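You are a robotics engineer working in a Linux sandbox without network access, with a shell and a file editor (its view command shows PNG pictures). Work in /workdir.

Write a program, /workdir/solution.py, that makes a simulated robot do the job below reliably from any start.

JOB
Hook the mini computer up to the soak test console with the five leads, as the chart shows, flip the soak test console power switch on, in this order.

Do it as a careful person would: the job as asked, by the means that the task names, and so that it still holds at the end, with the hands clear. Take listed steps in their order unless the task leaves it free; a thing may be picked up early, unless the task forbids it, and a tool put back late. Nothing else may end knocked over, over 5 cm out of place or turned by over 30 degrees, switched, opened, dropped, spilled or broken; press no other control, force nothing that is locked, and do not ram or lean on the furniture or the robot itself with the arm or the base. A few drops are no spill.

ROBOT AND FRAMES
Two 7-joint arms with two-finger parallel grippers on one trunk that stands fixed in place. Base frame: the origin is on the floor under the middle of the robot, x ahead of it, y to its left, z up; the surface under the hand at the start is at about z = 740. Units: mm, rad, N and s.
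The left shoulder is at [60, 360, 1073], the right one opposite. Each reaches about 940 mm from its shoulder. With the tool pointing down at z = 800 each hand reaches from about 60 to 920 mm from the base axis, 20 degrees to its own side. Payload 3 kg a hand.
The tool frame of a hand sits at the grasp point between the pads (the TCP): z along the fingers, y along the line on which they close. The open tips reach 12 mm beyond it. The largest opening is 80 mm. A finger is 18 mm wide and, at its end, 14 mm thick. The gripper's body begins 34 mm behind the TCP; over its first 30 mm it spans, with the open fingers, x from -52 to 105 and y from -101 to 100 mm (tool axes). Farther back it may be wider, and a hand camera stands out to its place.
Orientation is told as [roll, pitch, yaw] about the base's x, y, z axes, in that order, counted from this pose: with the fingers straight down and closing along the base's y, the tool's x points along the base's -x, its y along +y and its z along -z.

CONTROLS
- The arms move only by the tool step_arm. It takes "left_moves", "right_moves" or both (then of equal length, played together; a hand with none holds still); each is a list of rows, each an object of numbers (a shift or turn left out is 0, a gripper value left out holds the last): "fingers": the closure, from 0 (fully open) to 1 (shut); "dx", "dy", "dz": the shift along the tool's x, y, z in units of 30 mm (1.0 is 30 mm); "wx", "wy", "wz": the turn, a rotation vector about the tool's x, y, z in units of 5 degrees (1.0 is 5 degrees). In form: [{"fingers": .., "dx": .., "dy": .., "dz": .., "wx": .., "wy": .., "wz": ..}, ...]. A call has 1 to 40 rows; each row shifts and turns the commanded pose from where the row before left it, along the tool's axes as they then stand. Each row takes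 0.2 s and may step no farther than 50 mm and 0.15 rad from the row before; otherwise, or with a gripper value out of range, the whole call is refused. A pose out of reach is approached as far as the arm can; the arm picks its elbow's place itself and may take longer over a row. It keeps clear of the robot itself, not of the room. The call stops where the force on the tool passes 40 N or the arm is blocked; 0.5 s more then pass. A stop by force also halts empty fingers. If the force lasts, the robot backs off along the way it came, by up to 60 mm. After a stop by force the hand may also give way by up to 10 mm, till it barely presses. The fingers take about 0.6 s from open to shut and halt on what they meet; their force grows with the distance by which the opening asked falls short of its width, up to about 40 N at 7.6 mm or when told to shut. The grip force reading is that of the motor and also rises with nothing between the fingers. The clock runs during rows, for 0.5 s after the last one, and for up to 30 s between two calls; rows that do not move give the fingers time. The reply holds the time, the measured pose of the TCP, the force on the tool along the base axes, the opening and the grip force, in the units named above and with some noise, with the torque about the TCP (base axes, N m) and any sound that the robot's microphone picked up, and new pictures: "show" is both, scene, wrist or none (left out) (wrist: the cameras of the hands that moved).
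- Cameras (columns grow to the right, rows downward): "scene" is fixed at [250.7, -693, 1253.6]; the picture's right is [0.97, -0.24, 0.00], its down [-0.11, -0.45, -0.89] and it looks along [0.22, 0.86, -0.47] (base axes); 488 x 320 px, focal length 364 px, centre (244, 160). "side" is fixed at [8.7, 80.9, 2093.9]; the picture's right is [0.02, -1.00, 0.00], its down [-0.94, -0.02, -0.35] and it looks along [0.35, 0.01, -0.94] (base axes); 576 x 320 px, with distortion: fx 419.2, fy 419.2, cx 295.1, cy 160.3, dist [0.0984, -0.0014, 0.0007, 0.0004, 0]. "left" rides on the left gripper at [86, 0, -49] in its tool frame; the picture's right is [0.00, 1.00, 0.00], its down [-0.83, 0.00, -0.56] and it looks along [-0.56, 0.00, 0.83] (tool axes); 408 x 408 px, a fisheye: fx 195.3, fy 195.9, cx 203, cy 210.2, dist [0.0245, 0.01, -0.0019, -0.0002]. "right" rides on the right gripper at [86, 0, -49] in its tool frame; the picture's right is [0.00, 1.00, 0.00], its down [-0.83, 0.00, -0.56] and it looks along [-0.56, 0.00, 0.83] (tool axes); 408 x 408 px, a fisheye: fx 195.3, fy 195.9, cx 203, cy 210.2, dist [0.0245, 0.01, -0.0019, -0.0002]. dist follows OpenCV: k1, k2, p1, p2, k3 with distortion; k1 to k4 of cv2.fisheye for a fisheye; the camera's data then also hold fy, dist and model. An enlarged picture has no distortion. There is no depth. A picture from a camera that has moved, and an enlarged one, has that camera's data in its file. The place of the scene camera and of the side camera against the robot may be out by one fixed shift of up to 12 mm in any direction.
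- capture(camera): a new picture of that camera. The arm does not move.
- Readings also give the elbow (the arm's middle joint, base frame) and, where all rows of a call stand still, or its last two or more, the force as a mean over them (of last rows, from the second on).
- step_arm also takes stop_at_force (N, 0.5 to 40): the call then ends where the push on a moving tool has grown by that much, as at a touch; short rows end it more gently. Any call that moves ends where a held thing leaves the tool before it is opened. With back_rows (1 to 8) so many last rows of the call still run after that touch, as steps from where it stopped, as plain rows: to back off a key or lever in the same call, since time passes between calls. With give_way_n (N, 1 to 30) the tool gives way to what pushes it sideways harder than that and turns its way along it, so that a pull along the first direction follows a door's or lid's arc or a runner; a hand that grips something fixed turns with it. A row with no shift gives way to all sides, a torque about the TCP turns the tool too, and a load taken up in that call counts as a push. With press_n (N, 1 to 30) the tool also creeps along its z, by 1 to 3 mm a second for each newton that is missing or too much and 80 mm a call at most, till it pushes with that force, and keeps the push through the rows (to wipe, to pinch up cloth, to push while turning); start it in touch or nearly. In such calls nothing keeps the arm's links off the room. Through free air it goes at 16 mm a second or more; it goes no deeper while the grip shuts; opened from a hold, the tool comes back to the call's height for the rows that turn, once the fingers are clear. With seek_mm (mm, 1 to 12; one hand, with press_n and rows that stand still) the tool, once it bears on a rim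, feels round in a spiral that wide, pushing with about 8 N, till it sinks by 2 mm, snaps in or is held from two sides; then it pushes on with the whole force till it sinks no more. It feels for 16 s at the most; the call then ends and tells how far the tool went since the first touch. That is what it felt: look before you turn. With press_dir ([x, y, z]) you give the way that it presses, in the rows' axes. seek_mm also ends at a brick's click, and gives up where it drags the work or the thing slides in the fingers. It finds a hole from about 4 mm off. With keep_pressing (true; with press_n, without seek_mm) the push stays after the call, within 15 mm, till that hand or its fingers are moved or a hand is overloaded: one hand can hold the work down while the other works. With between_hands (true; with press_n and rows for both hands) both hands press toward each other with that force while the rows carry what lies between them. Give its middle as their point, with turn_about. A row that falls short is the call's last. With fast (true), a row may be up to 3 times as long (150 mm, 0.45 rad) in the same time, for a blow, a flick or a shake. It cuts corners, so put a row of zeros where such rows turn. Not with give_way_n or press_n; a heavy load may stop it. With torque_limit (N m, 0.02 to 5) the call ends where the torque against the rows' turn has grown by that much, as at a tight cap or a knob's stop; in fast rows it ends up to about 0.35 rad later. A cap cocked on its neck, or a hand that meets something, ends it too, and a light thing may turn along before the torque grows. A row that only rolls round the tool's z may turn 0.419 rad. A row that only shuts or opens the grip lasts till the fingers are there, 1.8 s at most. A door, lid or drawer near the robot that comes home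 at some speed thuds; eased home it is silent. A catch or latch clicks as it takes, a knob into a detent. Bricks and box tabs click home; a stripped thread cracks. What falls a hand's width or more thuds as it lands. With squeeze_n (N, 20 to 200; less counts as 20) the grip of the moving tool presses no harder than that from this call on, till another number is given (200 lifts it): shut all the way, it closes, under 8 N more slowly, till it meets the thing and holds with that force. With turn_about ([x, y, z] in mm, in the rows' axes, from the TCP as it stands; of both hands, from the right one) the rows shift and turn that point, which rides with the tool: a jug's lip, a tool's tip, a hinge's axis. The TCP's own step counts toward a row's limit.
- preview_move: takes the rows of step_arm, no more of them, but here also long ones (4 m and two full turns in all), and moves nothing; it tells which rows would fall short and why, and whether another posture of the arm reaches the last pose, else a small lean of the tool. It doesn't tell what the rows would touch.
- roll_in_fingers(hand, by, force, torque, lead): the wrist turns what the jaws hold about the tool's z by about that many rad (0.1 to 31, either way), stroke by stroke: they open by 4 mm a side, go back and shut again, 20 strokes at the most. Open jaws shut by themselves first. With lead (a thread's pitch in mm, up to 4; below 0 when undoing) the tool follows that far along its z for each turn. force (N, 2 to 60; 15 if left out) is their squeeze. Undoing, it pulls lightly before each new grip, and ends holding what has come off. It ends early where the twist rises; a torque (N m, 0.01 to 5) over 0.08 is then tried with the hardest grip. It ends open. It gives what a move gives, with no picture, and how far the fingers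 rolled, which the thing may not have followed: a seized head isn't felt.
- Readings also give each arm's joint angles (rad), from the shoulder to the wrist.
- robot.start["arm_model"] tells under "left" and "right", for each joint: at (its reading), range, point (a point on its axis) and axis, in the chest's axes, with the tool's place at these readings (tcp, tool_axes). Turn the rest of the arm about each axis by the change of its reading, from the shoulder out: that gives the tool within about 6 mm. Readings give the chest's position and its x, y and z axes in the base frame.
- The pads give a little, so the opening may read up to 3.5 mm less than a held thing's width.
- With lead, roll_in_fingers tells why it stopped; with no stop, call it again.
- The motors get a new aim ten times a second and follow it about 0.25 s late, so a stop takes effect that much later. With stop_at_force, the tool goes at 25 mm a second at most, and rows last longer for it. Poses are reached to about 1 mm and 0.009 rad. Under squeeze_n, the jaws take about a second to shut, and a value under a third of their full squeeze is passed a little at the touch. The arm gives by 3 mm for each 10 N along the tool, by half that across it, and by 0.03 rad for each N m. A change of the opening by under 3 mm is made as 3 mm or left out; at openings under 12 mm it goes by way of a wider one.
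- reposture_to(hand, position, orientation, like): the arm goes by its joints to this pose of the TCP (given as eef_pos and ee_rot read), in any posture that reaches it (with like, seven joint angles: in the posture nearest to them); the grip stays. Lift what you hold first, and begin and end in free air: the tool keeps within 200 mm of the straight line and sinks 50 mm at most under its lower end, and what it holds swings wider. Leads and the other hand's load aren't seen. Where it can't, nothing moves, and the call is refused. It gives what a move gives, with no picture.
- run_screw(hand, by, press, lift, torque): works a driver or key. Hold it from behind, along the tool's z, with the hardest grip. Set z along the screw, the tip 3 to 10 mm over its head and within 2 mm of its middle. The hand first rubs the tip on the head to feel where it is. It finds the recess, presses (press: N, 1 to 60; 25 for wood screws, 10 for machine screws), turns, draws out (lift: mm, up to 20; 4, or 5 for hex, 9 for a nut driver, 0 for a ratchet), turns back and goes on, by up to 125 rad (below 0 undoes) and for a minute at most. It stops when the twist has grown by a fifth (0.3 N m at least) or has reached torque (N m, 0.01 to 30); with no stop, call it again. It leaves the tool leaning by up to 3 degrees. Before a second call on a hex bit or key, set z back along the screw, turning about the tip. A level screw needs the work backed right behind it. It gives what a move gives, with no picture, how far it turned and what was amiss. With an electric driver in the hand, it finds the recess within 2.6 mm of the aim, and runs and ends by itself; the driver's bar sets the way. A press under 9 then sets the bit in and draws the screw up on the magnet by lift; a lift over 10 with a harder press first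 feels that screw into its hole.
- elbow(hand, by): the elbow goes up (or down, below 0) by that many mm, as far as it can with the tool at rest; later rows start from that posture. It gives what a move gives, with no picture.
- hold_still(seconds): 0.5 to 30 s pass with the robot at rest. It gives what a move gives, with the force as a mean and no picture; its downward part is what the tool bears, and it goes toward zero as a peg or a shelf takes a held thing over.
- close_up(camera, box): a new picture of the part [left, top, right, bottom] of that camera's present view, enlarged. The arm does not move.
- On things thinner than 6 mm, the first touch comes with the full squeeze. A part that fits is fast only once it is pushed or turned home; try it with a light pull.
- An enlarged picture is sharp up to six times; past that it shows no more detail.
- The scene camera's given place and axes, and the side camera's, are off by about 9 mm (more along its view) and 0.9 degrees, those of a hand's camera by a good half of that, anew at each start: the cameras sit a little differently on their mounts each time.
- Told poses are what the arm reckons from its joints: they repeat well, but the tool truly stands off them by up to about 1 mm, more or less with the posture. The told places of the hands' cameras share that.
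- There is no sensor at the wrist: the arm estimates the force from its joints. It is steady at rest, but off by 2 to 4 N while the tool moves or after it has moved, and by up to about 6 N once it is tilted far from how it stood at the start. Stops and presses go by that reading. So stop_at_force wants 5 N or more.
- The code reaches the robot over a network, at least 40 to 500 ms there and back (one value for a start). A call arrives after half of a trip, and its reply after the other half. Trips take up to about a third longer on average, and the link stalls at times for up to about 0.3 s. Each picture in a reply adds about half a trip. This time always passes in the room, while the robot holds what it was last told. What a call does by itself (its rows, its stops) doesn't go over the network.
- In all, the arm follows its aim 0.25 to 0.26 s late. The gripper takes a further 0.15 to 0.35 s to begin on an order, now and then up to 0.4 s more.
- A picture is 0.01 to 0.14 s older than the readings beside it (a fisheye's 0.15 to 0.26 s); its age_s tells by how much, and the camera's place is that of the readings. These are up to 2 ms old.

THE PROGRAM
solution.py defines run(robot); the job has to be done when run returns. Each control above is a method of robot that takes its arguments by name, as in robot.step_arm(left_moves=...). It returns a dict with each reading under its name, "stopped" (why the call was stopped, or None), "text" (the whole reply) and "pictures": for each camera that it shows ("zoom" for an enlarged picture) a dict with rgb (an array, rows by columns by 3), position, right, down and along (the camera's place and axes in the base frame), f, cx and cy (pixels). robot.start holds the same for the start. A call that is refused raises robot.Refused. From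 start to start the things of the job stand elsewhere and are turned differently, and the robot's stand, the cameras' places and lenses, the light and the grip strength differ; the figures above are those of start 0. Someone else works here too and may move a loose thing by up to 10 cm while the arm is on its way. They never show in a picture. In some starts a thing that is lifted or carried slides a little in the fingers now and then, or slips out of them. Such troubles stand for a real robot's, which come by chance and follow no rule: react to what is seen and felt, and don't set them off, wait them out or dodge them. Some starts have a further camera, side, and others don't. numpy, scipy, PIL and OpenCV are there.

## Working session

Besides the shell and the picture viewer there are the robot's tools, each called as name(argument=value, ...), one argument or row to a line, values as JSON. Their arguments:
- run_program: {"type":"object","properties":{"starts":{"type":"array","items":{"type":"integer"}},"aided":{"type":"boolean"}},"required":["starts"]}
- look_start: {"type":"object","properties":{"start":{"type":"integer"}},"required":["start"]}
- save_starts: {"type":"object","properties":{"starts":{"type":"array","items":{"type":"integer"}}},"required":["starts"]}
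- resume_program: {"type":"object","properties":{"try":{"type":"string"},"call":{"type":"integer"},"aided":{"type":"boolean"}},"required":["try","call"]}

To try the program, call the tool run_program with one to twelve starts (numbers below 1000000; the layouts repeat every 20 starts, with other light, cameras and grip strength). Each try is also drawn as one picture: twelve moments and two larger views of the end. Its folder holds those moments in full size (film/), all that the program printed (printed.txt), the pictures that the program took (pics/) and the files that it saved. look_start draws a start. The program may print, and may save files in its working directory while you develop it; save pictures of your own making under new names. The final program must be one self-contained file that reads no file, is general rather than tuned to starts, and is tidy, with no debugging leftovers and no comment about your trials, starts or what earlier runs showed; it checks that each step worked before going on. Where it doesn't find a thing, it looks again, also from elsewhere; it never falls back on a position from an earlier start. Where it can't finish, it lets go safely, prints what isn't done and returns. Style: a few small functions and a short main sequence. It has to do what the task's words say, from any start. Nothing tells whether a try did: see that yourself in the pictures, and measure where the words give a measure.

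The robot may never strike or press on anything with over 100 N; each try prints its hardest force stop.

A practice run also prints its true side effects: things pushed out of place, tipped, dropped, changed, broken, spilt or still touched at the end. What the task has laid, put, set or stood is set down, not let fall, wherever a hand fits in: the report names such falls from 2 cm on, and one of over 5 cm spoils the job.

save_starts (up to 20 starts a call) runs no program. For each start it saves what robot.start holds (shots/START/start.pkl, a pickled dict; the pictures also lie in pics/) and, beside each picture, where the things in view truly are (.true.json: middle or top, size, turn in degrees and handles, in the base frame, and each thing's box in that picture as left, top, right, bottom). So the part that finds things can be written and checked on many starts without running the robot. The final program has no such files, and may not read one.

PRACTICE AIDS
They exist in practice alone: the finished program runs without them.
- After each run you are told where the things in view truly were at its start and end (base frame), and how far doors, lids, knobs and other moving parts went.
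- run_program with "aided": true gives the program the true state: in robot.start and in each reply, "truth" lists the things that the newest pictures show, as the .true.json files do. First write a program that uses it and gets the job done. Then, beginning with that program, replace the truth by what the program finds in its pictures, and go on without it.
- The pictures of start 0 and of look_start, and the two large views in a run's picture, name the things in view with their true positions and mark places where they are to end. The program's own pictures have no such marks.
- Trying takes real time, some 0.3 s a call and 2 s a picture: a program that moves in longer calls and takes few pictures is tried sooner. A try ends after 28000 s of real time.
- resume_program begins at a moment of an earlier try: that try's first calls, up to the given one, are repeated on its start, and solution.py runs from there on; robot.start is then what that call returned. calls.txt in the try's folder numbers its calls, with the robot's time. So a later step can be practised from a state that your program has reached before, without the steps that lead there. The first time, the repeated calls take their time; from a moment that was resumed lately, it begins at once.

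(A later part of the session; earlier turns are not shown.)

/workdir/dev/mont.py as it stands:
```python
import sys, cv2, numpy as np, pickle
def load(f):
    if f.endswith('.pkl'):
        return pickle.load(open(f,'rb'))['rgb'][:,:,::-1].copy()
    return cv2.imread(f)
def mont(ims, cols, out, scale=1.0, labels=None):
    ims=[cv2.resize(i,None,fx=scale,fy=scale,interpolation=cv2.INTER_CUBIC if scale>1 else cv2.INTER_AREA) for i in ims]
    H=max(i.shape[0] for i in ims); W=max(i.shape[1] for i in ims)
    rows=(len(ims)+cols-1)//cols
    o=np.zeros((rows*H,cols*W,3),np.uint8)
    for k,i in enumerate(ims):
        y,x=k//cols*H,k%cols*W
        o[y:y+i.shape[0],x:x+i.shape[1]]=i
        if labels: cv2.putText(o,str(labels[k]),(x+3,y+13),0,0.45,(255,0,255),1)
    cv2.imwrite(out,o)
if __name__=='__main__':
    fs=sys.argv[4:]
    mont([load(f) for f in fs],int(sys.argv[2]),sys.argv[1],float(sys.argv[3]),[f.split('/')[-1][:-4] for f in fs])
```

```bash
cd /workdir; ls; ls src dev runs; wc -l src/*.py dev/m_common.py
```

```text
dev
pics
runs
shots
solution.py
src
start0
v
dev:
ba.py
ba_left.pkl
ba_right.pkl
base.py
base2.py
build.sh
kin.py
lg.sh
m_cal.py
m_common.py
m_probe.py
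m_x.py
mont.py
stats.py
t_cal.py
t_cal2.py
t_col.py
t_dim.py
t_fam.py
t_lay.py
t_map.py
t_padgeo.py
t_probe.py
t_spot.py
t_spot2.py
util.py

runs:
002_start0
003_start0
004_start1
004_start2
004_start3
004_start4
004_start5
004_start6
005_start0
006_start0
007_start0
008_start0
009_start0
010_start10
010_start11
010_start12
010_start13
010_start7
010_start8
010_start9
011_start4
012_start7
013_start14
013_start15
013_start16
013_start27
013_start33
014_start8
015_start8
016_start8
017_start8
018_start8
019_start8
020_start8

src:
1_head.py
2_arm.py
3_see.py
5_bench.py
9_main.py
  121 src/1_head.py
  199 src/2_arm.py
  155 src/3_see.py
   49 src/5_bench.py
   22 src/9_main.py
  148 dev/m_common.py
  694 total
```

```bash
cd /workdir; cat src/1_head.py src/2_arm.py
```

```text
"""Hook the mini computer up to the soak test console with five leads and switch the console on.

The left hand serves the computer and the right hand the console. Lengths are in mm, in the base frame.
A stance of a hand is (x, y, z, heading, tilt): the hand's camera looks along the heading, and a
positive tilt leans the hand back toward that camera. A pose of a thing is (x, y, z, heading).
"""
import pickle  # dev
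from collections import namedtuple

import cv2
import numpy as np
from scipy.spatial.transform import Rotation

TABLE = 740.0
SOCKET_HEIGHT = TABLE + 42
TILT = 0.17                       # keeps the back of the hand off the boxes while a plug goes in
CAMERA = np.array([86.0, 0, -49])  # in the tool frame

Plug = namedtuple('Plug', 'width height body tip round')
Socket = namedtuple('Socket', 'along width height round')

PLUGS = {
    'black': Plug(21, 11, 32, 9, False),
    'yellow': Plug(15, 13, 28, 13, False),
    'red': Plug(12, 12, 31, 9, True),
    'green': Plug(11, 11, 28, 14, True),
    'blue': Plug(17, 10, 30, 9, False),
}
# The chart: each lead's socket on the computer and on the console.
CHART = {
    'red': {'computer': '19 V', 'console': '19 V'},
    'black': {'computer': 'VIDEO', 'console': 'VIDEO'},
    'blue': {'computer': 'USB B', 'console': 'KEYS'},
    'yellow': {'computer': 'NET', 'console': 'TEST'},
    'green': {'computer': 'SOUND', 'console': 'SOUND'},
}
# Sockets by their distance to the right of the first one.
SOCKETS = {
    'computer': {
        '19 V': Socket(0, 6.9, 6.9, True), 'VIDEO': Socket(34, 15.5, 6, False),
        'USB A': Socket(70, 13.7, 6, False), 'USB B': Socket(104, 13.7, 6, False),
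        'NET': Socket(137, 13.4, 9.5, False), 'MIC': Socket(167, 4.9, 4.9, True),
        'SOUND': Socket(196, 4.9, 4.9, True)},
    'console': {
        'VIDEO': Socket(0, 15.5, 6, False), '19 V': Socket(36, 6.9, 6.9, True),
        'OFFICE': Socket(70, 13.4, 9.5, False), 'TEST': Socket(104, 13.4, 9.5, False),
        'KEYS': Socket(139, 13.7, 6, False), 'SOUND': Socket(173, 4.9, 4.9, True)},
}
# Lowest and highest corner of each case, from its first socket: inward, to the left, up.
CASES = {'computer': ([0, -220, -42], [160, 24, 32]), 'console': ([0, -265, -42], [150, 28, 51])}
SWITCH = np.array([28.0, -207, 61])  # top of the rocker, from the console's first socket


class Trouble(Exception):
    """A step did not work."""


def log(*words):  # dev
    with open('log.txt', 'a') as f, np.printoptions(precision=2, suppress=True, linewidth=200):  # dev
        print(*[round(float(w), 2) if isinstance(w, float) else w for w in words], file=f)  # dev


# ---------------------------------------------------------------- geometry

def place(pose, points):
    """Base coordinates of points given in the frame of a pose, or of each of many poses."""
    pose = np.asarray(pose, float)[..., None, :]
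    x, y, z = np.atleast_2d(points).T
    cos, sin = np.cos(pose[..., 3]), np.sin(pose[..., 3])
    out = pose[..., :3] + np.stack([cos * x - sin * y, sin * x + cos * y, z + 0 * cos], -1)
    return out if np.ndim(points) > 1 else out[..., 0, :]


def local(pose, points):
    """Coordinates of points in the frame of a pose."""
    return (np.asarray(points) - pose[:3]) @ Rotation.from_euler('z', pose[3]).as_matrix()


def shifted(pose, ahead=0.0, left=0.0, up=0.0):
    """A pose or stance moved along its own level axes."""
    return np.r_[place(pose, [ahead, left, up]), pose[3:]]


def tool_axes(stance):
    return Rotation.from_euler('yz', [-stance[4], stance[3]]).as_matrix() * [-1, 1, -1]


def route(stances, step=80.0, turn=0.5):
    """The stances after the first, with more between them so that no step is long."""
    out = []
    for a, b in zip(stances, stances[1:]):
        count = max(np.linalg.norm((b - a)[:3]) / step, np.linalg.norm((b - a)[3:]) / turn, 1)
        out += list(np.linspace(a, b, int(np.ceil(count)) + 1)[1:])
    return out


def lattice(*axes):
    return np.stack(np.meshgrid(*axes, indexing='ij'), -1).reshape(-1, len(axes))


def brick(low, high):
    """Points some 10 mm apart on the faces of a cuboid."""
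    points = lattice(*[np.linspace(a, b, int((b - a) / 10) + 2) for a, b in zip(low, high)])
    return points[((points == low) | (points == high)).any(1)]


HAND_BODY = np.vstack([brick([-21, -101, -60], [21, 101, -35]), brick([-31, -103, -100], [31, 103, -60]),
                       brick([-52, -18, -85], [-28, 18, -47]), brick([70, -16, -72], [102, 16, -42])])


def clearance(points, obstacles):
    """Least distance of points (along the last axis but one) from cuboids (pose, low, high)."""
    least = np.inf
    for pose, low, high in obstacles:
        inside = local(pose, points)
        beyond = np.maximum(low - inside, inside - high)
        distance = np.linalg.norm(np.maximum(beyond, 0), axis=-1) + np.minimum(beyond.max(-1), 0)
        least = np.minimum(least, distance.min(-1))
    return least


# ---------------------------------------------------------------- moving an arm

class Arm:
    """One arm with its gripper and camera."""

    def __init__(self, robot, side):
        self.robot, self.side, self.reply = robot, side, robot.start
        self.sign = 1 if side == 'left' else -1
        self.model = {k: np.array(v) for k, v in robot.start['arm_model'][side].items()}
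        self.chest = np.array(robot.start['chest position'])
        self.lens = robot.start['pictures'][side]
        self.eye = np.zeros(6)  # how the camera truly sits off its told place: shift and turn, in its own axes
        self.stance = self.measured()
        self.sounds = []
        self.other = None
        self.parking = np.array([380, 620 * self.sign, 1130, 0.5 * self.sign, 0])

    def read(self, name):
        return np.array(self.reply[f'{self.side}_{name}'])

    def call(self, control, **arguments):
        try:
            self.reply = control(**arguments)
        except self.robot.Refused as refusal:
            raise Trouble(f'the {self.side} arm refused a move: {refusal}') from refusal
        self.sounds += [line for line in self.reply['text'].splitlines() if line.startswith('heard')]
        log('   ', self.side[0], ('repo' if 'like' in arguments else 'hold' if 'seconds' in arguments else 'step'), self.reply['time'], self.read('eef_pos'), self.read('ee_rot'), 'F', self.read('contact_force'), 'w', self.read('grip_width'), 'q', self.read('joint angles'), (self.reply['stopped'] or '')[:110], [l for l in self.reply['text'].splitlines() if l.startswith('heard')] or '')  # dev
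        return self.reply['stopped']

    def forward(self, joints):
        """For each row of joint angles: the tool's place and axes, and the joints' points and axes."""
        turn, shift, points, axes = np.tile(np.eye(3), (len(joints), 1, 1)), self.chest, [], []
        for axis, point, angle in zip(self.model['axis'], self.model['point'], (joints - self.model['at']).T):
            points.append(turn @ point + shift)
            axes.append(turn @ axis)
            turn = turn @ Rotation.from_rotvec(angle[:, None] * axis).as_matrix()
            shift = points[-1] - turn @ point
        tool = turn @ self.model['tool_axes'].T
        return turn @ self.model['tcp'] + shift, tool, np.stack(points, 1), np.stack(axes, 1)

    def solve(self, joints, stance, rounds=12):
        """Postures near the given ones that reach a stance, and their slack (rad; below 0: not reached)."""
        low, high = self.model['range'].T
        for left in range(rounds, 0, -1):
            tcp, tool, points, axes = self.forward(joints)
            twist = Rotation.from_matrix(tool_axes(stance) @ tool.transpose(0, 2, 1)).as_rotvec()
            error = np.c_[(stance[:3] - tcp) / 300, twist]
            columns = np.concatenate([np.cross(axes, tcp[:, None] - points) / 300, axes], 2)
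            jacobian = columns.transpose(0, 2, 1)
            away = 0.5 * (left > 4) * (np.exp(4 * (low - joints)) - np.exp(4 * (joints - high)))
            rest = error[..., None] - jacobian @ away[..., None]
            change = away + (columns @ np.linalg.solve(jacobian @ columns + 1e-3 * np.eye(6), rest))[..., 0]
            joints = np.clip(joints + change / np.maximum(1, 2.5 * abs(change).max(1, keepdims=True)), low, high)
        return joints, np.where(abs(error).max(1) < 3e-3, self.slack(joints), -1)

    def slack(self, joints):
        """How far postures keep from the joints' limits, the elbow from the table and the arm from itself."""
        tcp, tool, points, axes = self.forward(joints)
        low, high = self.model['range'].T
        shoulder = points[:, :1] + np.linspace(-60, 60, 3)[:, None] * axes[:, 1:2]
        forearm = points[:, 5:6] - 85 * axes[:, 5:6] + self.sign * np.linspace(0, 120, 4)[:, None] * axes[:, 4:5]
        fold = np.linalg.norm(shoulder[:, :, None] - forearm[:, None], axis=-1).min((1, 2))
        flange = np.linalg.norm((tcp - 150 * tool[:, :, 2] - points[:, 0])[:, :2], axis=1)
        across = np.linalg.norm((self.bones(tcp, tool, points) - points[:, :1] * [1, -1, 1])[..., :2], axis=2).min(1)
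        return np.min([*(joints - low).T, *(high - joints).T, (points[:, 3, 2] - TABLE - 250) / 300,
                       (fold - 130) / 150, (flange - 185) / 100, (across - 200) / 200], axis=0)

    def follow(self, joints, stances):
        """The postures along some stances from each given one, and the least slack on the way."""
        path, least = [joints], np.inf
        for stance in stances:
            joints, slack = self.solve(joints, stance)
            least = np.minimum(least, np.where(abs(joints - path[-1]).max(1) < 1.0, slack, -1))
            path.append(joints)
        return np.stack(path[1:], 1), least

    def reposture(self, position, axes, joints):
        stopped = self.call(self.robot.reposture_to, hand=self.side, position=position.tolist(), like=joints.tolist(),
                            orientation=Rotation.from_matrix(axes * [-1, 1, -1]).as_euler('xyz').tolist())
        if stopped:
            self.stance = self.measured()
            raise Trouble(f'the {self.side} arm was stopped: {stopped}')

    def measured(self):
        return np.r_[self.read('eef_pos'), self.read('ee_rot')[2], -self.read('ee_rot')[1]]

    def travel(self, *stances):
        """Go through stances on straight lines, keeping the joints off their limits."""
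        for stance in route([self.stance, *stances]):
            path, slack = self.follow(self.read('joint angles')[None], [stance])
            if slack[0] < -0.1:
                raise Trouble(f'the {self.side} arm cannot go this way from its posture')
            self.reposture(stance[:3], tool_axes(stance), path[0, 0])
            self.stance = stance

    def postures(self, stance, *later):
        """Postures for a stance that also serve for later ones: roomy and near ones first, with their slack."""
        now = self.read('joint angles')
        seeds = np.random.default_rng(0).uniform(*self.model['range'].T, (90, 7))
        seeds[:20] = now + 0.2 * (seeds[:20] - now)
        joints, slack = self.solve(seeds, stance, 40)
        if later:
            slack = np.minimum(slack, self.follow(joints, route([stance, *later]))[1])
        order = np.argsort(0.03 * np.linalg.norm(joints - now, axis=1) - np.minimum(slack, 0.3))
        order = order[slack[order] > 0.02]
        return joints[order], slack[order]

    @staticmethod
    def bones(tcp, tool, points):
        """For each posture, points along the arm from the elbow to the hand."""
        knots = [points[:, 3], points[:, 5], tcp - 220 * tool[:, :, 2], tcp - 60 * tool[:, :, 2]]
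        return np.concatenate([np.linspace(a, b, 4, axis=1) for a, b in zip(knots, knots[1:])], 1)

    def room(self, joints, obstacles):
        """For each posture, how far the hand and the wrist keep from the obstacles and from the other arm."""
        tcp, tool, points, _ = self.forward(joints)
        hand = tcp[:, None] + np.vstack([HAND_BODY[::3], [[0, 54, 12], [0, -54, 12]]]) @ tool.transpose(0, 2, 1)
        other = self.bones(*self.other.forward(self.other.read('joint angles')[None])[:3])[0]
        apart = np.linalg.norm(self.bones(tcp, tool, points)[:, :, None] - other, axis=-1).min((1, 2))
        return np.min([clearance(hand, obstacles), clearance(points[:, 3:], obstacles) - 100, apart - 170], axis=0)

    def ways(self, obstacles, goals, chance):
        """Clear ways by the joints to one of the goal postures, the direct ones first: the postures to pass."""
        now = self.read('joint angles')
        for attempt in range(200 * bool(len(goals))):
            goal, detour = goals[attempt % len(goals)], attempt >= len(goals)
            via = (now + goal) / 2 + detour * chance.normal(0, 0.2 + attempt / 400, 7)
            count = int(max(abs(via - now).max(), abs(goal - via).max()) / 0.7) + 1
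            path = np.vstack([np.linspace(now, via, 6 * count, endpoint=False), np.linspace(via, goal, 6 * count + 1)])
            room, slack = self.room(path, obstacles), self.slack(path)
            ramp = np.arange(len(path)) - 3.0
            needed = np.minimum(np.minimum(room[0] + ramp, room[-1] + ramp[::-1]), 25)
            if (room > needed).all() and slack.min() > min(slack[0] - 0.01, 0):
                log('  way', 'attempt', attempt, 'dist', np.linalg.norm(goal - now), 'slack', slack[-1], 'room', room.min())  # dev
                return path[6::6] if count > 1 or detour else path[-1:]
        raise Trouble(f'the {self.side} arm finds no clear way')

    def swing(self, obstacles, stance, goals):
        """Go to a stance by the joints, into one of the goal postures."""
        goals, chance = goals[:8], np.random.default_rng(0)
        log('  swing', self.side, stance, len(goals))  # dev
        for left in (3, 2, 1, 0):
            way = self.ways(obstacles, goals, chance)
            try:
                for tcp, tool, joints in zip(*self.forward(way[:-1])[:2], way) if len(way) > 1 else ():
                    self.reposture(tcp, tool, joints)
                self.reposture(stance[:3], tool_axes(stance), way[-1])
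                self.stance = stance.copy()
                return
            except Trouble as t:
                log('  REFUSED', t)  # dev
                if not left:
                    raise
                goals = np.roll(goals, -2, axis=0)

    def slide(self, stance, step=20.0, rest=0, **options):
        """A short straight move in rows of the given length; tells why it stopped, if it did."""
        steps = [self.stance] + route([self.stance, stance], step, 0.1)
        rows = []
        for a, b in zip(steps, steps[1:]):
            shift = (b - a)[:3] @ tool_axes(a) / 30
            turn = Rotation.from_matrix(tool_axes(a).T @ tool_axes(b)).as_rotvec(degrees=True) / 5
            rows.append(dict(zip(('dx', 'dy', 'dz', 'wx', 'wy', 'wz'), np.r_[shift, turn].tolist())))
        stopped = self.call(self.robot.step_arm, **{f'{self.side}_moves': rows + [{}] * rest}, **options)
        way = stance - self.stance
        done = (self.read('eef_pos') - self.stance[:3]) @ way[:3] / max(way[:3] @ way[:3], 1e-6) if stopped else 1
        self.stance = self.stance + done * way
        return stopped

    def grip(self, opening):
        """Set the opening, and tell the width that the fingers came to."""
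        self.call(self.robot.step_arm, **{f'{self.side}_moves': [{'fingers': float(1 - opening / 80)}]})
        return float(self.read('grip_width'))

    def look(self, points=None, tag='pic'):
        """A picture from the hand's camera: whole, or enlarged to the part that shows the points."""
        self.call(self.robot.hold_still, seconds=0.5)
        if points is None:
            reply = self.robot.capture(camera=self.side)
            return keep(View(reply['pictures'][self.side], self.eye), self, reply, tag)  # dev
            return View(reply['pictures'][self.side], self.eye)
        turn = tool_axes(self.stance) @ Rotation.from_euler('y', -0.594).as_matrix()
        whole = dict(self.lens, position=self.stance[:3] + tool_axes(self.stance) @ CAMERA,
                     right=turn[:, 1], down=-turn[:, 0], along=turn[:, 2])
        pixels = View(whole, self.eye).pixels(points)
        last = len(self.lens['rgb'])
        half = np.clip(np.ptp(pixels, axis=0).max() / 2, last / 12, last / 3)
        middle = np.clip((pixels.min(0) + pixels.max(0)) / 2, half, last - half)
        reply = self.robot.close_up(camera=self.side, box=[int(v) for v in np.r_[middle - half, middle + half]])
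        return keep(View(reply['pictures']['zoom'], self.eye), self, reply, tag)  # dev
        return View(reply['pictures']['zoom'], self.eye)


def keep(view, arm, reply, tag, count=[0]):  # dev
    count[0] += 1  # dev
    view.truth = reply.get('truth')  # dev
    pickle.dump(dict(view.picture, eye=arm.eye, stance=arm.stance, truth=view.truth, width=arm.read('grip_width'), pos=arm.read('eef_pos'), rot=arm.read('ee_rot')), open(f'{count[0]:03d}_{arm.side}_{tag}.pkl', 'wb'))  # dev
    log('  pic', count[0], tag)  # dev
    return view  # dev
```

```bash
cd /workdir; cat src/3_see.py src/5_bench.py
```

```text
# ---------------------------------------------------------------- seeing

class View:
    """A picture, and where points fall in it."""

    def __init__(self, picture, eye):
        self.picture = picture
        told = np.array([picture['right'], picture['down'], picture['along']]).T
        self.position = picture['position'] + told @ eye[:3]
        self.axes = told @ Rotation.from_rotvec(eye[3:]).as_matrix()
        self.rgb = np.asarray(picture['rgb'], np.float32)
        self.shade = np.log(cv2.GaussianBlur(self.rgb.mean(2), (0, 0), 0.8) + 8)

    def pixels(self, points):
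        lens = self.picture
        x, y, z = np.moveaxis((points - self.position) @ self.axes, -1, 0)
        scale = 1 / np.maximum(z, 1)
        if lens.get('model') == 'fisheye':
            radius = np.hypot(x, y) + 1e-9
            angle = np.arctan2(radius, z)
            scale = angle * np.polyval([*lens['dist'][::-1], 1], angle ** 2) / radius
        return np.stack([lens['f'] * x * scale + lens['cx'], lens.get('fy', lens['f']) * y * scale + lens['cy']], -1)

    def sample(self, image, points):
        """Values of an image of this view at a table of points; NaN outside it."""
        pixels = self.pixels(points).astype(np.float32)
        return cv2.remap(image, pixels, None, cv2.INTER_LINEAR, borderValue=(np.nan,) * 3)

    def contrast(self, points, image=None, most=0.5):
        """How much darker the first half of the points is than the second, pair by pair, for each row."""
        inner, outer = np.split(self.sample(self.shade if image is None else image, points), 2, axis=1)
        return np.nan_to_num(np.tanh((outer - inner) / most)).mean(1)

    def unhidden(self, points):
        """Whether points lie within the lens's circle and clear of the camera's own fingers."""
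        rays = (points - self.position) @ self.axes
        return (rays[..., 1] < 0.27 * rays[..., 2]) & (rays[..., 2] > 0.47 * np.linalg.norm(rays, axis=-1))


def search(score, start, spans, counts, rounds=4):
    """The best of a grid round the start, made finer round by round; and its score."""
    best, spans, counts = np.array(start, float), np.array(spans, float), np.array(counts)
    for _ in range(rounds):
        grid = best + lattice(*[np.linspace(-s, s, n) for s, n in zip(spans, counts)])
        scores = score(grid)
        best = grid[np.argmax(scores)]
        spans, counts = 2.4 * spans / np.maximum(counts - 1, 1), np.minimum(counts, 7)
    return best, scores.max()


def plan_of(view, height, low, high, scale=1.0):
    """The level plane at a height as seen in a view, rows along x: its colours (NaN where unseen) and points."""
    xs, ys = (np.arange(a, b, 1 / scale) for a, b in zip(low, high))
    points = lattice(xs, ys, [height]).reshape(len(xs), len(ys), 3)
    rgb = view.sample(view.rgb, points)
    rgb[~view.unhidden(points)] = np.nan
    return rgb, points


def find_patch(evidence, points, length, width, rim, headings):
    """Pose and score of the rectangle that best holds the evidence inside and lacks it in a rim round it."""
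    pitch = points[1, 0, 0] - points[0, 0, 0]
    reach = np.ceil((np.hypot(length, width) / 2 + 1.5 * rim) / pitch)
    x, y = np.mgrid[-reach:reach + 1, -reach:reach + 1] * pitch
    found = []
    for heading in headings:
        cos, sin = np.cos(heading), np.sin(heading)
        beyond = np.maximum(abs(cos * x + sin * y) - length / 2, abs(cos * y - sin * x) - width / 2)
        inside, around = beyond < 0, (beyond >= 0) & (beyond < rim)
        scores = cv2.filter2D(np.nan_to_num(evidence).astype(np.float32), -1,
                              inside / inside.sum() - around / around.sum(), borderType=cv2.BORDER_CONSTANT)
        best = np.unravel_index(np.argmax(scores), scores.shape)
        found.append((np.r_[points[best], heading], scores[best]))
    return max(found, key=lambda item: item[1])


def outline(length, width, offsets, disc=False):
    """Points just inside a rectangle's or disc's edge, followed by their partners just outside."""
    if disc:
        angles = np.arange(16) * np.pi / 8
        normals = np.c_[np.cos(angles), np.sin(angles)]
        edge = normals * length / 2
    else:
        share = 0.8 * np.linspace(-1, 1, 6)
        edge = np.vstack([lattice([-1, 1], share), lattice(share, [-1, 1])])
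        normals = edge * (abs(edge) == 1)
        edge = edge * [length / 2, width / 2]
    return np.vstack([edge + side * offset * normals for side in (-1, 1) for offset in offsets])


def pairs(*parts):
    """Several such sets of partners as one."""
    return np.vstack([np.split(part, 2)[side] for side in (0, 1) for part in parts])


def spot_computer(view):
    """Rough pose of the computer's first socket, from its black top with the yellow sticker."""
    low, high = np.array(CASES['computer'], float)
    rgb, points = plan_of(view, SOCKET_HEIGHT + high[2], (350, -100), (950, 700), 0.5)
    blue = rgb[..., 2] / np.nanpercentile(rgb[..., 2], 70)
    dark = np.clip(2 - 4 * blue, 0, 1) + (rgb[..., 2] < 0.75 * rgb[..., 1])
    top, _ = find_patch(np.minimum(dark, 1), points, *(high - low)[:2], 12, np.radians(np.arange(-30, 31, 3)))
    edge = np.insert(outline(*(high - low)[:2], (3, 6, 10)), 2, 0, axis=1)
    top, score = search(lambda tops: view.contrast(place(tops, edge)), top, (24, 24, 0, 0.1), (13, 13, 1, 9), 3)
    return shifted(top, *-(low + high)[:2] / 2, -high[2]), score


def spot_console(view):
    """Rough pose of the console's first socket, from the red rocker in its dark frame."""
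    rgb, points = plan_of(view, SOCKET_HEIGHT + SWITCH[2], (400, -400), (800, 150))
    red = np.clip(3 * (rgb[..., 0] - rgb[..., 1:].max(2)) / (rgb[..., 0] + 30), 0, 1)
    rocker, score = find_patch(red, points, 24, 15, 5, [0])
    return shifted(rocker, *-SWITCH), score


def pad_edges(opening, offsets):
    """Partner points inside and outside the dark finger pads' edges, in the tool frame."""
    near, far = opening / 2, opening / 2 + 10
    edges = [(lattice([9], [far], np.linspace(-4, 9, 8)), [0, 1, 0]),
             (lattice([9], np.linspace(near + 1, far - 2, 6), [10.7]), [0, 0, 1.3]),
             (lattice([-8.2], np.linspace(near + 1, far - 3, 4), [-5.2]), [-2, 0, 0])]
    return np.vstack([(edge + side * offset * np.array(normal)) * [1, finger, 1] for side in (-1, 1)
                      for offset in offsets for edge, normal in edges for finger in (-1, 1)])


def fit_eye(view, stance, opening):
    """How far the camera sits off its told place, from where it sees the pads; and the score."""
    def score(shifts, offsets):
        pads = stance[:3] + pad_edges(opening, offsets) @ tool_axes(stance).T
        return view.contrast(pads - (shifts @ view.axes.T)[:, None], most=1.0)

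    rough, _ = search(lambda shifts: score(shifts, (0.7, 1.5)), (0, 0, 0), (14, 16, 16), (21, 25, 17), 2)
    return search(lambda shifts: score(shifts, (0.2, 0.4)), rough, (1.5, 1.5, 3), (11, 11, 13))


def socket_edges(sockets, offsets):
    """Partner points inside and outside sockets, from the panel's first socket."""
    return pairs(*[np.insert(outline(s.width, s.height, offsets, s.round) - [s.along, 0], 0, 0, axis=1)
                   for s in sockets])


def fit_panel(view, pose, sockets, reach):
    """Pose of a panel's first socket, from the sockets seen within reach (mm) of where they were; and the score."""
    middle = [0, np.mean([s.along for s in sockets]), 0]

    def score(poses, offsets):
        return view.contrast(place(poses, socket_edges(sockets, offsets) + middle))

    count = int(reach) // 2 * 2 + 1
    rough, _ = search(lambda poses: score(poses, (1.8,)), shifted(pose, *np.negative(middle)),
                      (reach / 2, reach, 0, reach / 400), (count // 2 + 1, count, 1, 9), 2)
    best, quality = search(lambda poses: score(poses, (0.4, 0.9)), rough, (3.5, 1, 3, 0.012), (15, 5, 13, 5))
    return shifted(best, *middle), quality


# ---------------------------------------------------------------- the bench

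class Bench:
    """The two arms, and what is known of the things on the table."""

    def __init__(self, robot):
        left, right = self.arms = Arm(robot, 'left'), Arm(robot, 'right')
        left.other, right.other = right, left
        self.arm = left       # the one at work
        self.shunned = None   # the one that has just failed
        self.cases = {'computer': spot_computer(View(left.lens, left.eye))[0],
                      'console': spot_console(View(right.lens, right.eye))[0]}
        self.seated = set()   # (colour, case)

    def socket(self, colour, case):
        """Pose of the socket that the chart gives to a lead."""
        return shifted(self.cases[case], left=-SOCKETS[case][CHART[colour][case]].along)

    def solids(self):
        """The cases and the plugs in them."""
        return ([(pose, *np.array(CASES[case])) for case, pose in self.cases.items()]
                + [(self.socket(*plug), np.array([-42, -10, -6]), np.array([0, 10, 6])) for plug in self.seated])

    def obstacles(self):
        """What a swinging arm keeps off: also the table with the leads, and the chart behind the cases."""
        return self.solids() + [(np.zeros(4), np.full(3, -2000), np.array([2000, 2000, TABLE + 25])),
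                                (self.cases['console'], np.array([200, -600, 0]), np.array([500, 700, 330]))]

    def room(self, stance, opening=0):
        """How far a hand at a stance keeps from the cases and the plugs in them."""
        fingers = lattice([-9, 9], np.array([-1, 1]) * (opening / 2 + 14), [-30, -10, 12])
        return clearance(stance[:3] + np.vstack([HAND_BODY, fingers]) @ tool_axes(stance).T, self.solids())

    def park(self, arm):
        if np.linalg.norm(arm.stance - arm.parking) > 5:
            arm.swing(self.obstacles(), arm.parking, arm.postures(arm.parking)[0])

    def enlist(self, *stances):
        """Park one arm and send the other, the one that has more room for all these stances, to the first."""
        offers = [(arm, *arm.postures(*stances)) for arm in self.arms]
        arm, goals, slack = max(offers, key=lambda offer: (len(offer[1]) > 0) * (
            2 + min(offer[2].max(initial=0), 0.4) + 0.1 * (offer[0] is self.arm) - (offer[0] is self.shunned)))
        log('  enlist', [(o[0].side, round(o[2].max(initial=0), 2)) for o in offers])  # dev
        self.arm = arm
        self.park(arm.other)
        arm.swing(self.obstacles(), stances[0], goals)
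        return arm
```

```bash
cd /workdir; cat dev/m_common.py; cat dev/build.sh; cat dev/t_cal.py
```

```text
def setup(robot):
    b = Bench(robot)
    for name, arm in zip(b.cases, b.arms):
        st = np.r_[place(b.cases[name], [-10, 170 if arm.sign > 0 else -400, 50]), 0, -0.35]
        arm.swing(b.obstacles(), st, arm.postures(st)[0])
        w = arm.grip(36)
        v = arm.look(arm.stance[:3] + lattice([-9, 9], [-36, 36], [-6, 12]) @ tool_axes(arm.stance).T, 'pads')
        arm.eye[:3], sc = fit_eye(v, arm.measured(), w)
        arm.grip(80)
        b.park(arm)
    for name in b.cases:
        arm = b.enlist(np.r_[place(b.cases[name], [-60, -95, 130]), 0, 0.05])
        v = arm.look(place(b.cases[name], lattice([0], [50, -245], [-20, 20])), 'panel')
        b.cases[name], sc = fit_panel(v, b.cases[name], list(SOCKETS[name].values()), 45)
        log('PANEL', name, b.cases[name], sc, arm.side)
    return b


SIDE = {'computer': 1, 'console': -1}


def true_plug(view, colour, name, near=None):
    ts = [t for t in view.truth if t['name'].startswith(colour) and 'plug' in t['name'] and t['centre'][2] < 775]
    t = sorted(ts, key=lambda t: -SIDE[name] * t['centre'][1] if near is None else np.linalg.norm(t['centre'][:2] - near[:2]))[0]
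    h = (np.radians(t['yaw']) + 1.5 * np.pi) % (2 * np.pi) - np.pi
    return shifted(np.r_[t['centre'], h], t['size'][2] / 2 - PLUGS[colour].tip)


def survey(b, name):
    pose = b.cases[name]
    arm = b.enlist(np.r_[place(pose, [-80, -100, 230]), 0, -0.2])
    arm.grip(80)
    return arm.look(place(pose, lattice([-290, 20], [130, -330], [-40])), 'survey')


def tip_at(point, heading, tilt):
    """Stance with the closed fingertips' near edge at a point."""
    stance = np.r_[point, heading, tilt]
    stance[:3] -= tool_axes(stance) @ [9, 0, 12]
    return stance


def peek(arm, tag):
    return arm.look(arm.stance[:3] + lattice([-60, 30], [-70, 70], [12]) @ tool_axes(arm.stance).T, tag)


def rake(b, colour, name, p, far):
    pose, plug = b.cases[name], PLUGS[colour]
    log('RAKE', colour, name, local(pose, p[:3]), p[3], far)
    at = shifted(p, -plug.body - 20)
    for tilt in (0.1, 0.2, 0.3, 0.35, 0.4):
        g = tip_at(place(np.r_[at[:2], TABLE, pose[3]], [5.5, 0, 0]), pose[3], tilt)
        if b.room(g) > 2.5:
            break
    end = shifted(g, -far - local(pose, at[:3])[0] - 3)
    log('  option', tilt, b.room(g), g, end)
    arm = b.enlist(shifted(g, -20, up=80), shifted(g, up=15), g, end, shifted(end, up=50))
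    arm.grip(0)
    arm.travel(shifted(g, up=15))
    arm.slide(shifted(g, up=-2), step=2, stop_at_force=5)
    arm.slide(shifted(arm.stance, up=0.6))
    end[2] = arm.stance[2]
    arm.slide(end, step=8)
    arm.slide(shifted(end, 5, up=14))
    arm.travel(shifted(arm.stance, up=50))


def pinch(b, colour, name, p, heading, goal):
    pose, plug = b.cases[name], PLUGS[colour]
    at = shifted(p, -plug.body - 38)
    skew = abs(heading - p[3])
    opening = min(80, 2 * (9 * np.tan(skew) + 4.5 / np.cos(skew)) + 4)
    g = np.r_[at[:2], TABLE + 12, heading, 0]
    log('PINCH', colour, name, local(pose, p[:3]), p[3], 'skew', skew, opening, b.room(g, opening))
    end = np.r_[goal[:2], g[2], goal[2], 0]
    arm = b.enlist(shifted(g, -10, up=80), shifted(g, up=15), g, shifted(g, up=50), shifted(end, 10, up=50), end)
    arm.grip(opening)
    arm.travel(shifted(g, up=15))
    arm.slide(shifted(g, up=-2), step=2, stop_at_force=5)
    arm.slide(shifted(arm.stance, up=0.4))
    peek(arm, 'open')
    log('  WIDTH', arm.grip(0))
    peek(arm, 'shut')
    arm.travel(shifted(g, up=50))
    peek(arm, 'up')
    arm.travel(shifted(end, 15, up=50), shifted(end, up=10))
    arm.slide(shifted(end, up=2), step=4)
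    peek(arm, 'down')
    arm.grip(14)
    arm.travel(shifted(arm.stance, up=60))


def grasp_of(p):
    return np.r_[place(p, [-19.5, 0, 0])[:2], TABLE + 14.8, p[3], TILT]


def plug_in(b, colour, name, haul=None):
    pose, plug = b.cases[name], PLUGS[colour]
    p = true_plug(survey(b, name), colour, name)
    g = grasp_of(p)
    log('PLUG', colour, name, local(pose, p[:3]), p[3], 'room', b.room(g, 30))
    if b.room(g, 30) < 1:
        raise Trouble('no room')
    drop = 14.8 - plug.height / 2
    home = np.r_[place(b.socket(colour, name), [-19.5, 0, 0])[:2], SOCKET_HEIGHT + drop, pose[3], TILT]
    ready = shifted(home, -plug.tip - 20)
    carry = [shifted(g, up=58)] + (haul or []) + [shifted(ready, -5, up=25), ready]
    arm = b.enlist(shifted(g, up=90), shifted(g, up=58), g, *carry, home, shifted(home, up=30))
    arm.grip(plug.width + 12)
    arm.travel(shifted(g, up=58))
    p = true_plug(arm.look(place(p, lattice([-70, 25], [-45, 45], [0])), 'hover_' + colour), colour, name, p)
    g = grasp_of(p)
    arm.travel(shifted(g, up=18))
    arm.slide(g, step=3, stop_at_force=8)
    w = arm.grip(0)
    arm.travel(shifted(g, up=18), *carry)
    v = arm.look(arm.stance[:3] + lattice([-40, 20], [-22, 22], [0, 12]) @ tool_axes(arm.stance).T, 'held_' + colour)
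    q, sc = fit_panel(v, pose, [SOCKETS[name][CHART[colour][name]]], 4)
    log('  SOCKET', local(pose, q[:3]), sc)
    home = shifted(home, 0, np.clip(local(pose, q[:3])[1], -2, 2) * (sc > 0.25))
    arm.slide(shifted(home, -plug.tip - 3), step=5)
    arm.sounds = []
    for i in range(14):
        arm.slide(shifted(arm.stance, 2), step=1, rest=2)
        if arm.sounds or abs(arm.read('contact_force')[0]) > 30:
            break
    log('  RESULT', colour, name, arm.side, arm.sounds, local(home, arm.read('eef_pos')), arm.read('contact_force'), 'width', w)
    if arm.sounds:
        b.seated.add((colour, name))
    arm.slide(shifted(arm.stance, 0.2 * arm.read('contact_force')[0]))
    arm.grip(w + 5)
    arm.travel(shifted(arm.stance, up=30), shifted(arm.stance, -10, up=60))


def attempt(f, *a):
    try:
        f(*a)
    except Trouble as t:
        log('TROUBLE', t)


def run(robot):
    try:
        main(robot)
    except Exception as t:
        import traceback
        log(traceback.format_exc())
        print(repr(t))
#!/bin/bash
# build.sh [main file]: dev build -> solution.py
cd /workdir; cat src/[1-8]_*.py ${1:-src/9_main.py} > solution.py; python -m pyflakes solution.py 2>/dev/null; python -c "import ast;ast.parse(open('/workdir/solution.py').read())"
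import sys; sys.path.insert(0,'/workdir'); sys.path.insert(0,'/workdir/dev')
from solution import *
from mont import mont
import glob,time
np.set_printoptions(precision=2,suppress=True,linewidth=200)
def L(f): return pickle.load(open(f,'rb'))
def draw(v,P,k=2):
    im=cv2.resize(v.rgb[...,::-1].astype(np.uint8),None,fx=k,fy=k,interpolation=cv2.INTER_CUBIC)
    for p in v.pixels(P):
        cv2.circle(im,tuple(np.int32(np.round((p+0.5)*k-0.5))),1,(0,0,255),-1)
    return im
if __name__=='__main__':
  ims=[]
  for d in sorted(glob.glob('runs/013_*')):
    poses=L(d+'/poses.dat')
    for side,name in (('left','computer'),('right','console')):
        p=L(glob.glob(d+f'/*{side}_pads.pkl')[0]); v=View(p,np.zeros(6))
        st=np.r_[p['pos'],p['rot'][2],-p['rot'][1]]
        print(d[-7:],side,p['width'],p['rot'][0],[ (t,round(fit_eye(v,st,float(p['width']),t)[1],2)) for t in (8.5,9,9.5,10,10.5)],end=' ')
        e,sc=fit_eye(v,st,float(p['width'])); eye=np.r_[e,0,0,0]; print(e)
        ims.append(draw(View(p,eye),st[:3]+pad_edges(float(p['width']),(0,))@tool_axes(st).T)[200:620])
        for f in sorted(glob.glob(d+f'/*{side}_panel.pkl')):
            t=time.time(); q=L(f); r=fit_panel(View(q,eye),poses[name],list(SOCKETS[name].values()),45)
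            print('      ',r[0][:3],round(np.degrees(r[0][3]),2),round(r[1],2),round(time.time()-t,1))
  mont(ims[:4],2,'v/a.png',1)
```

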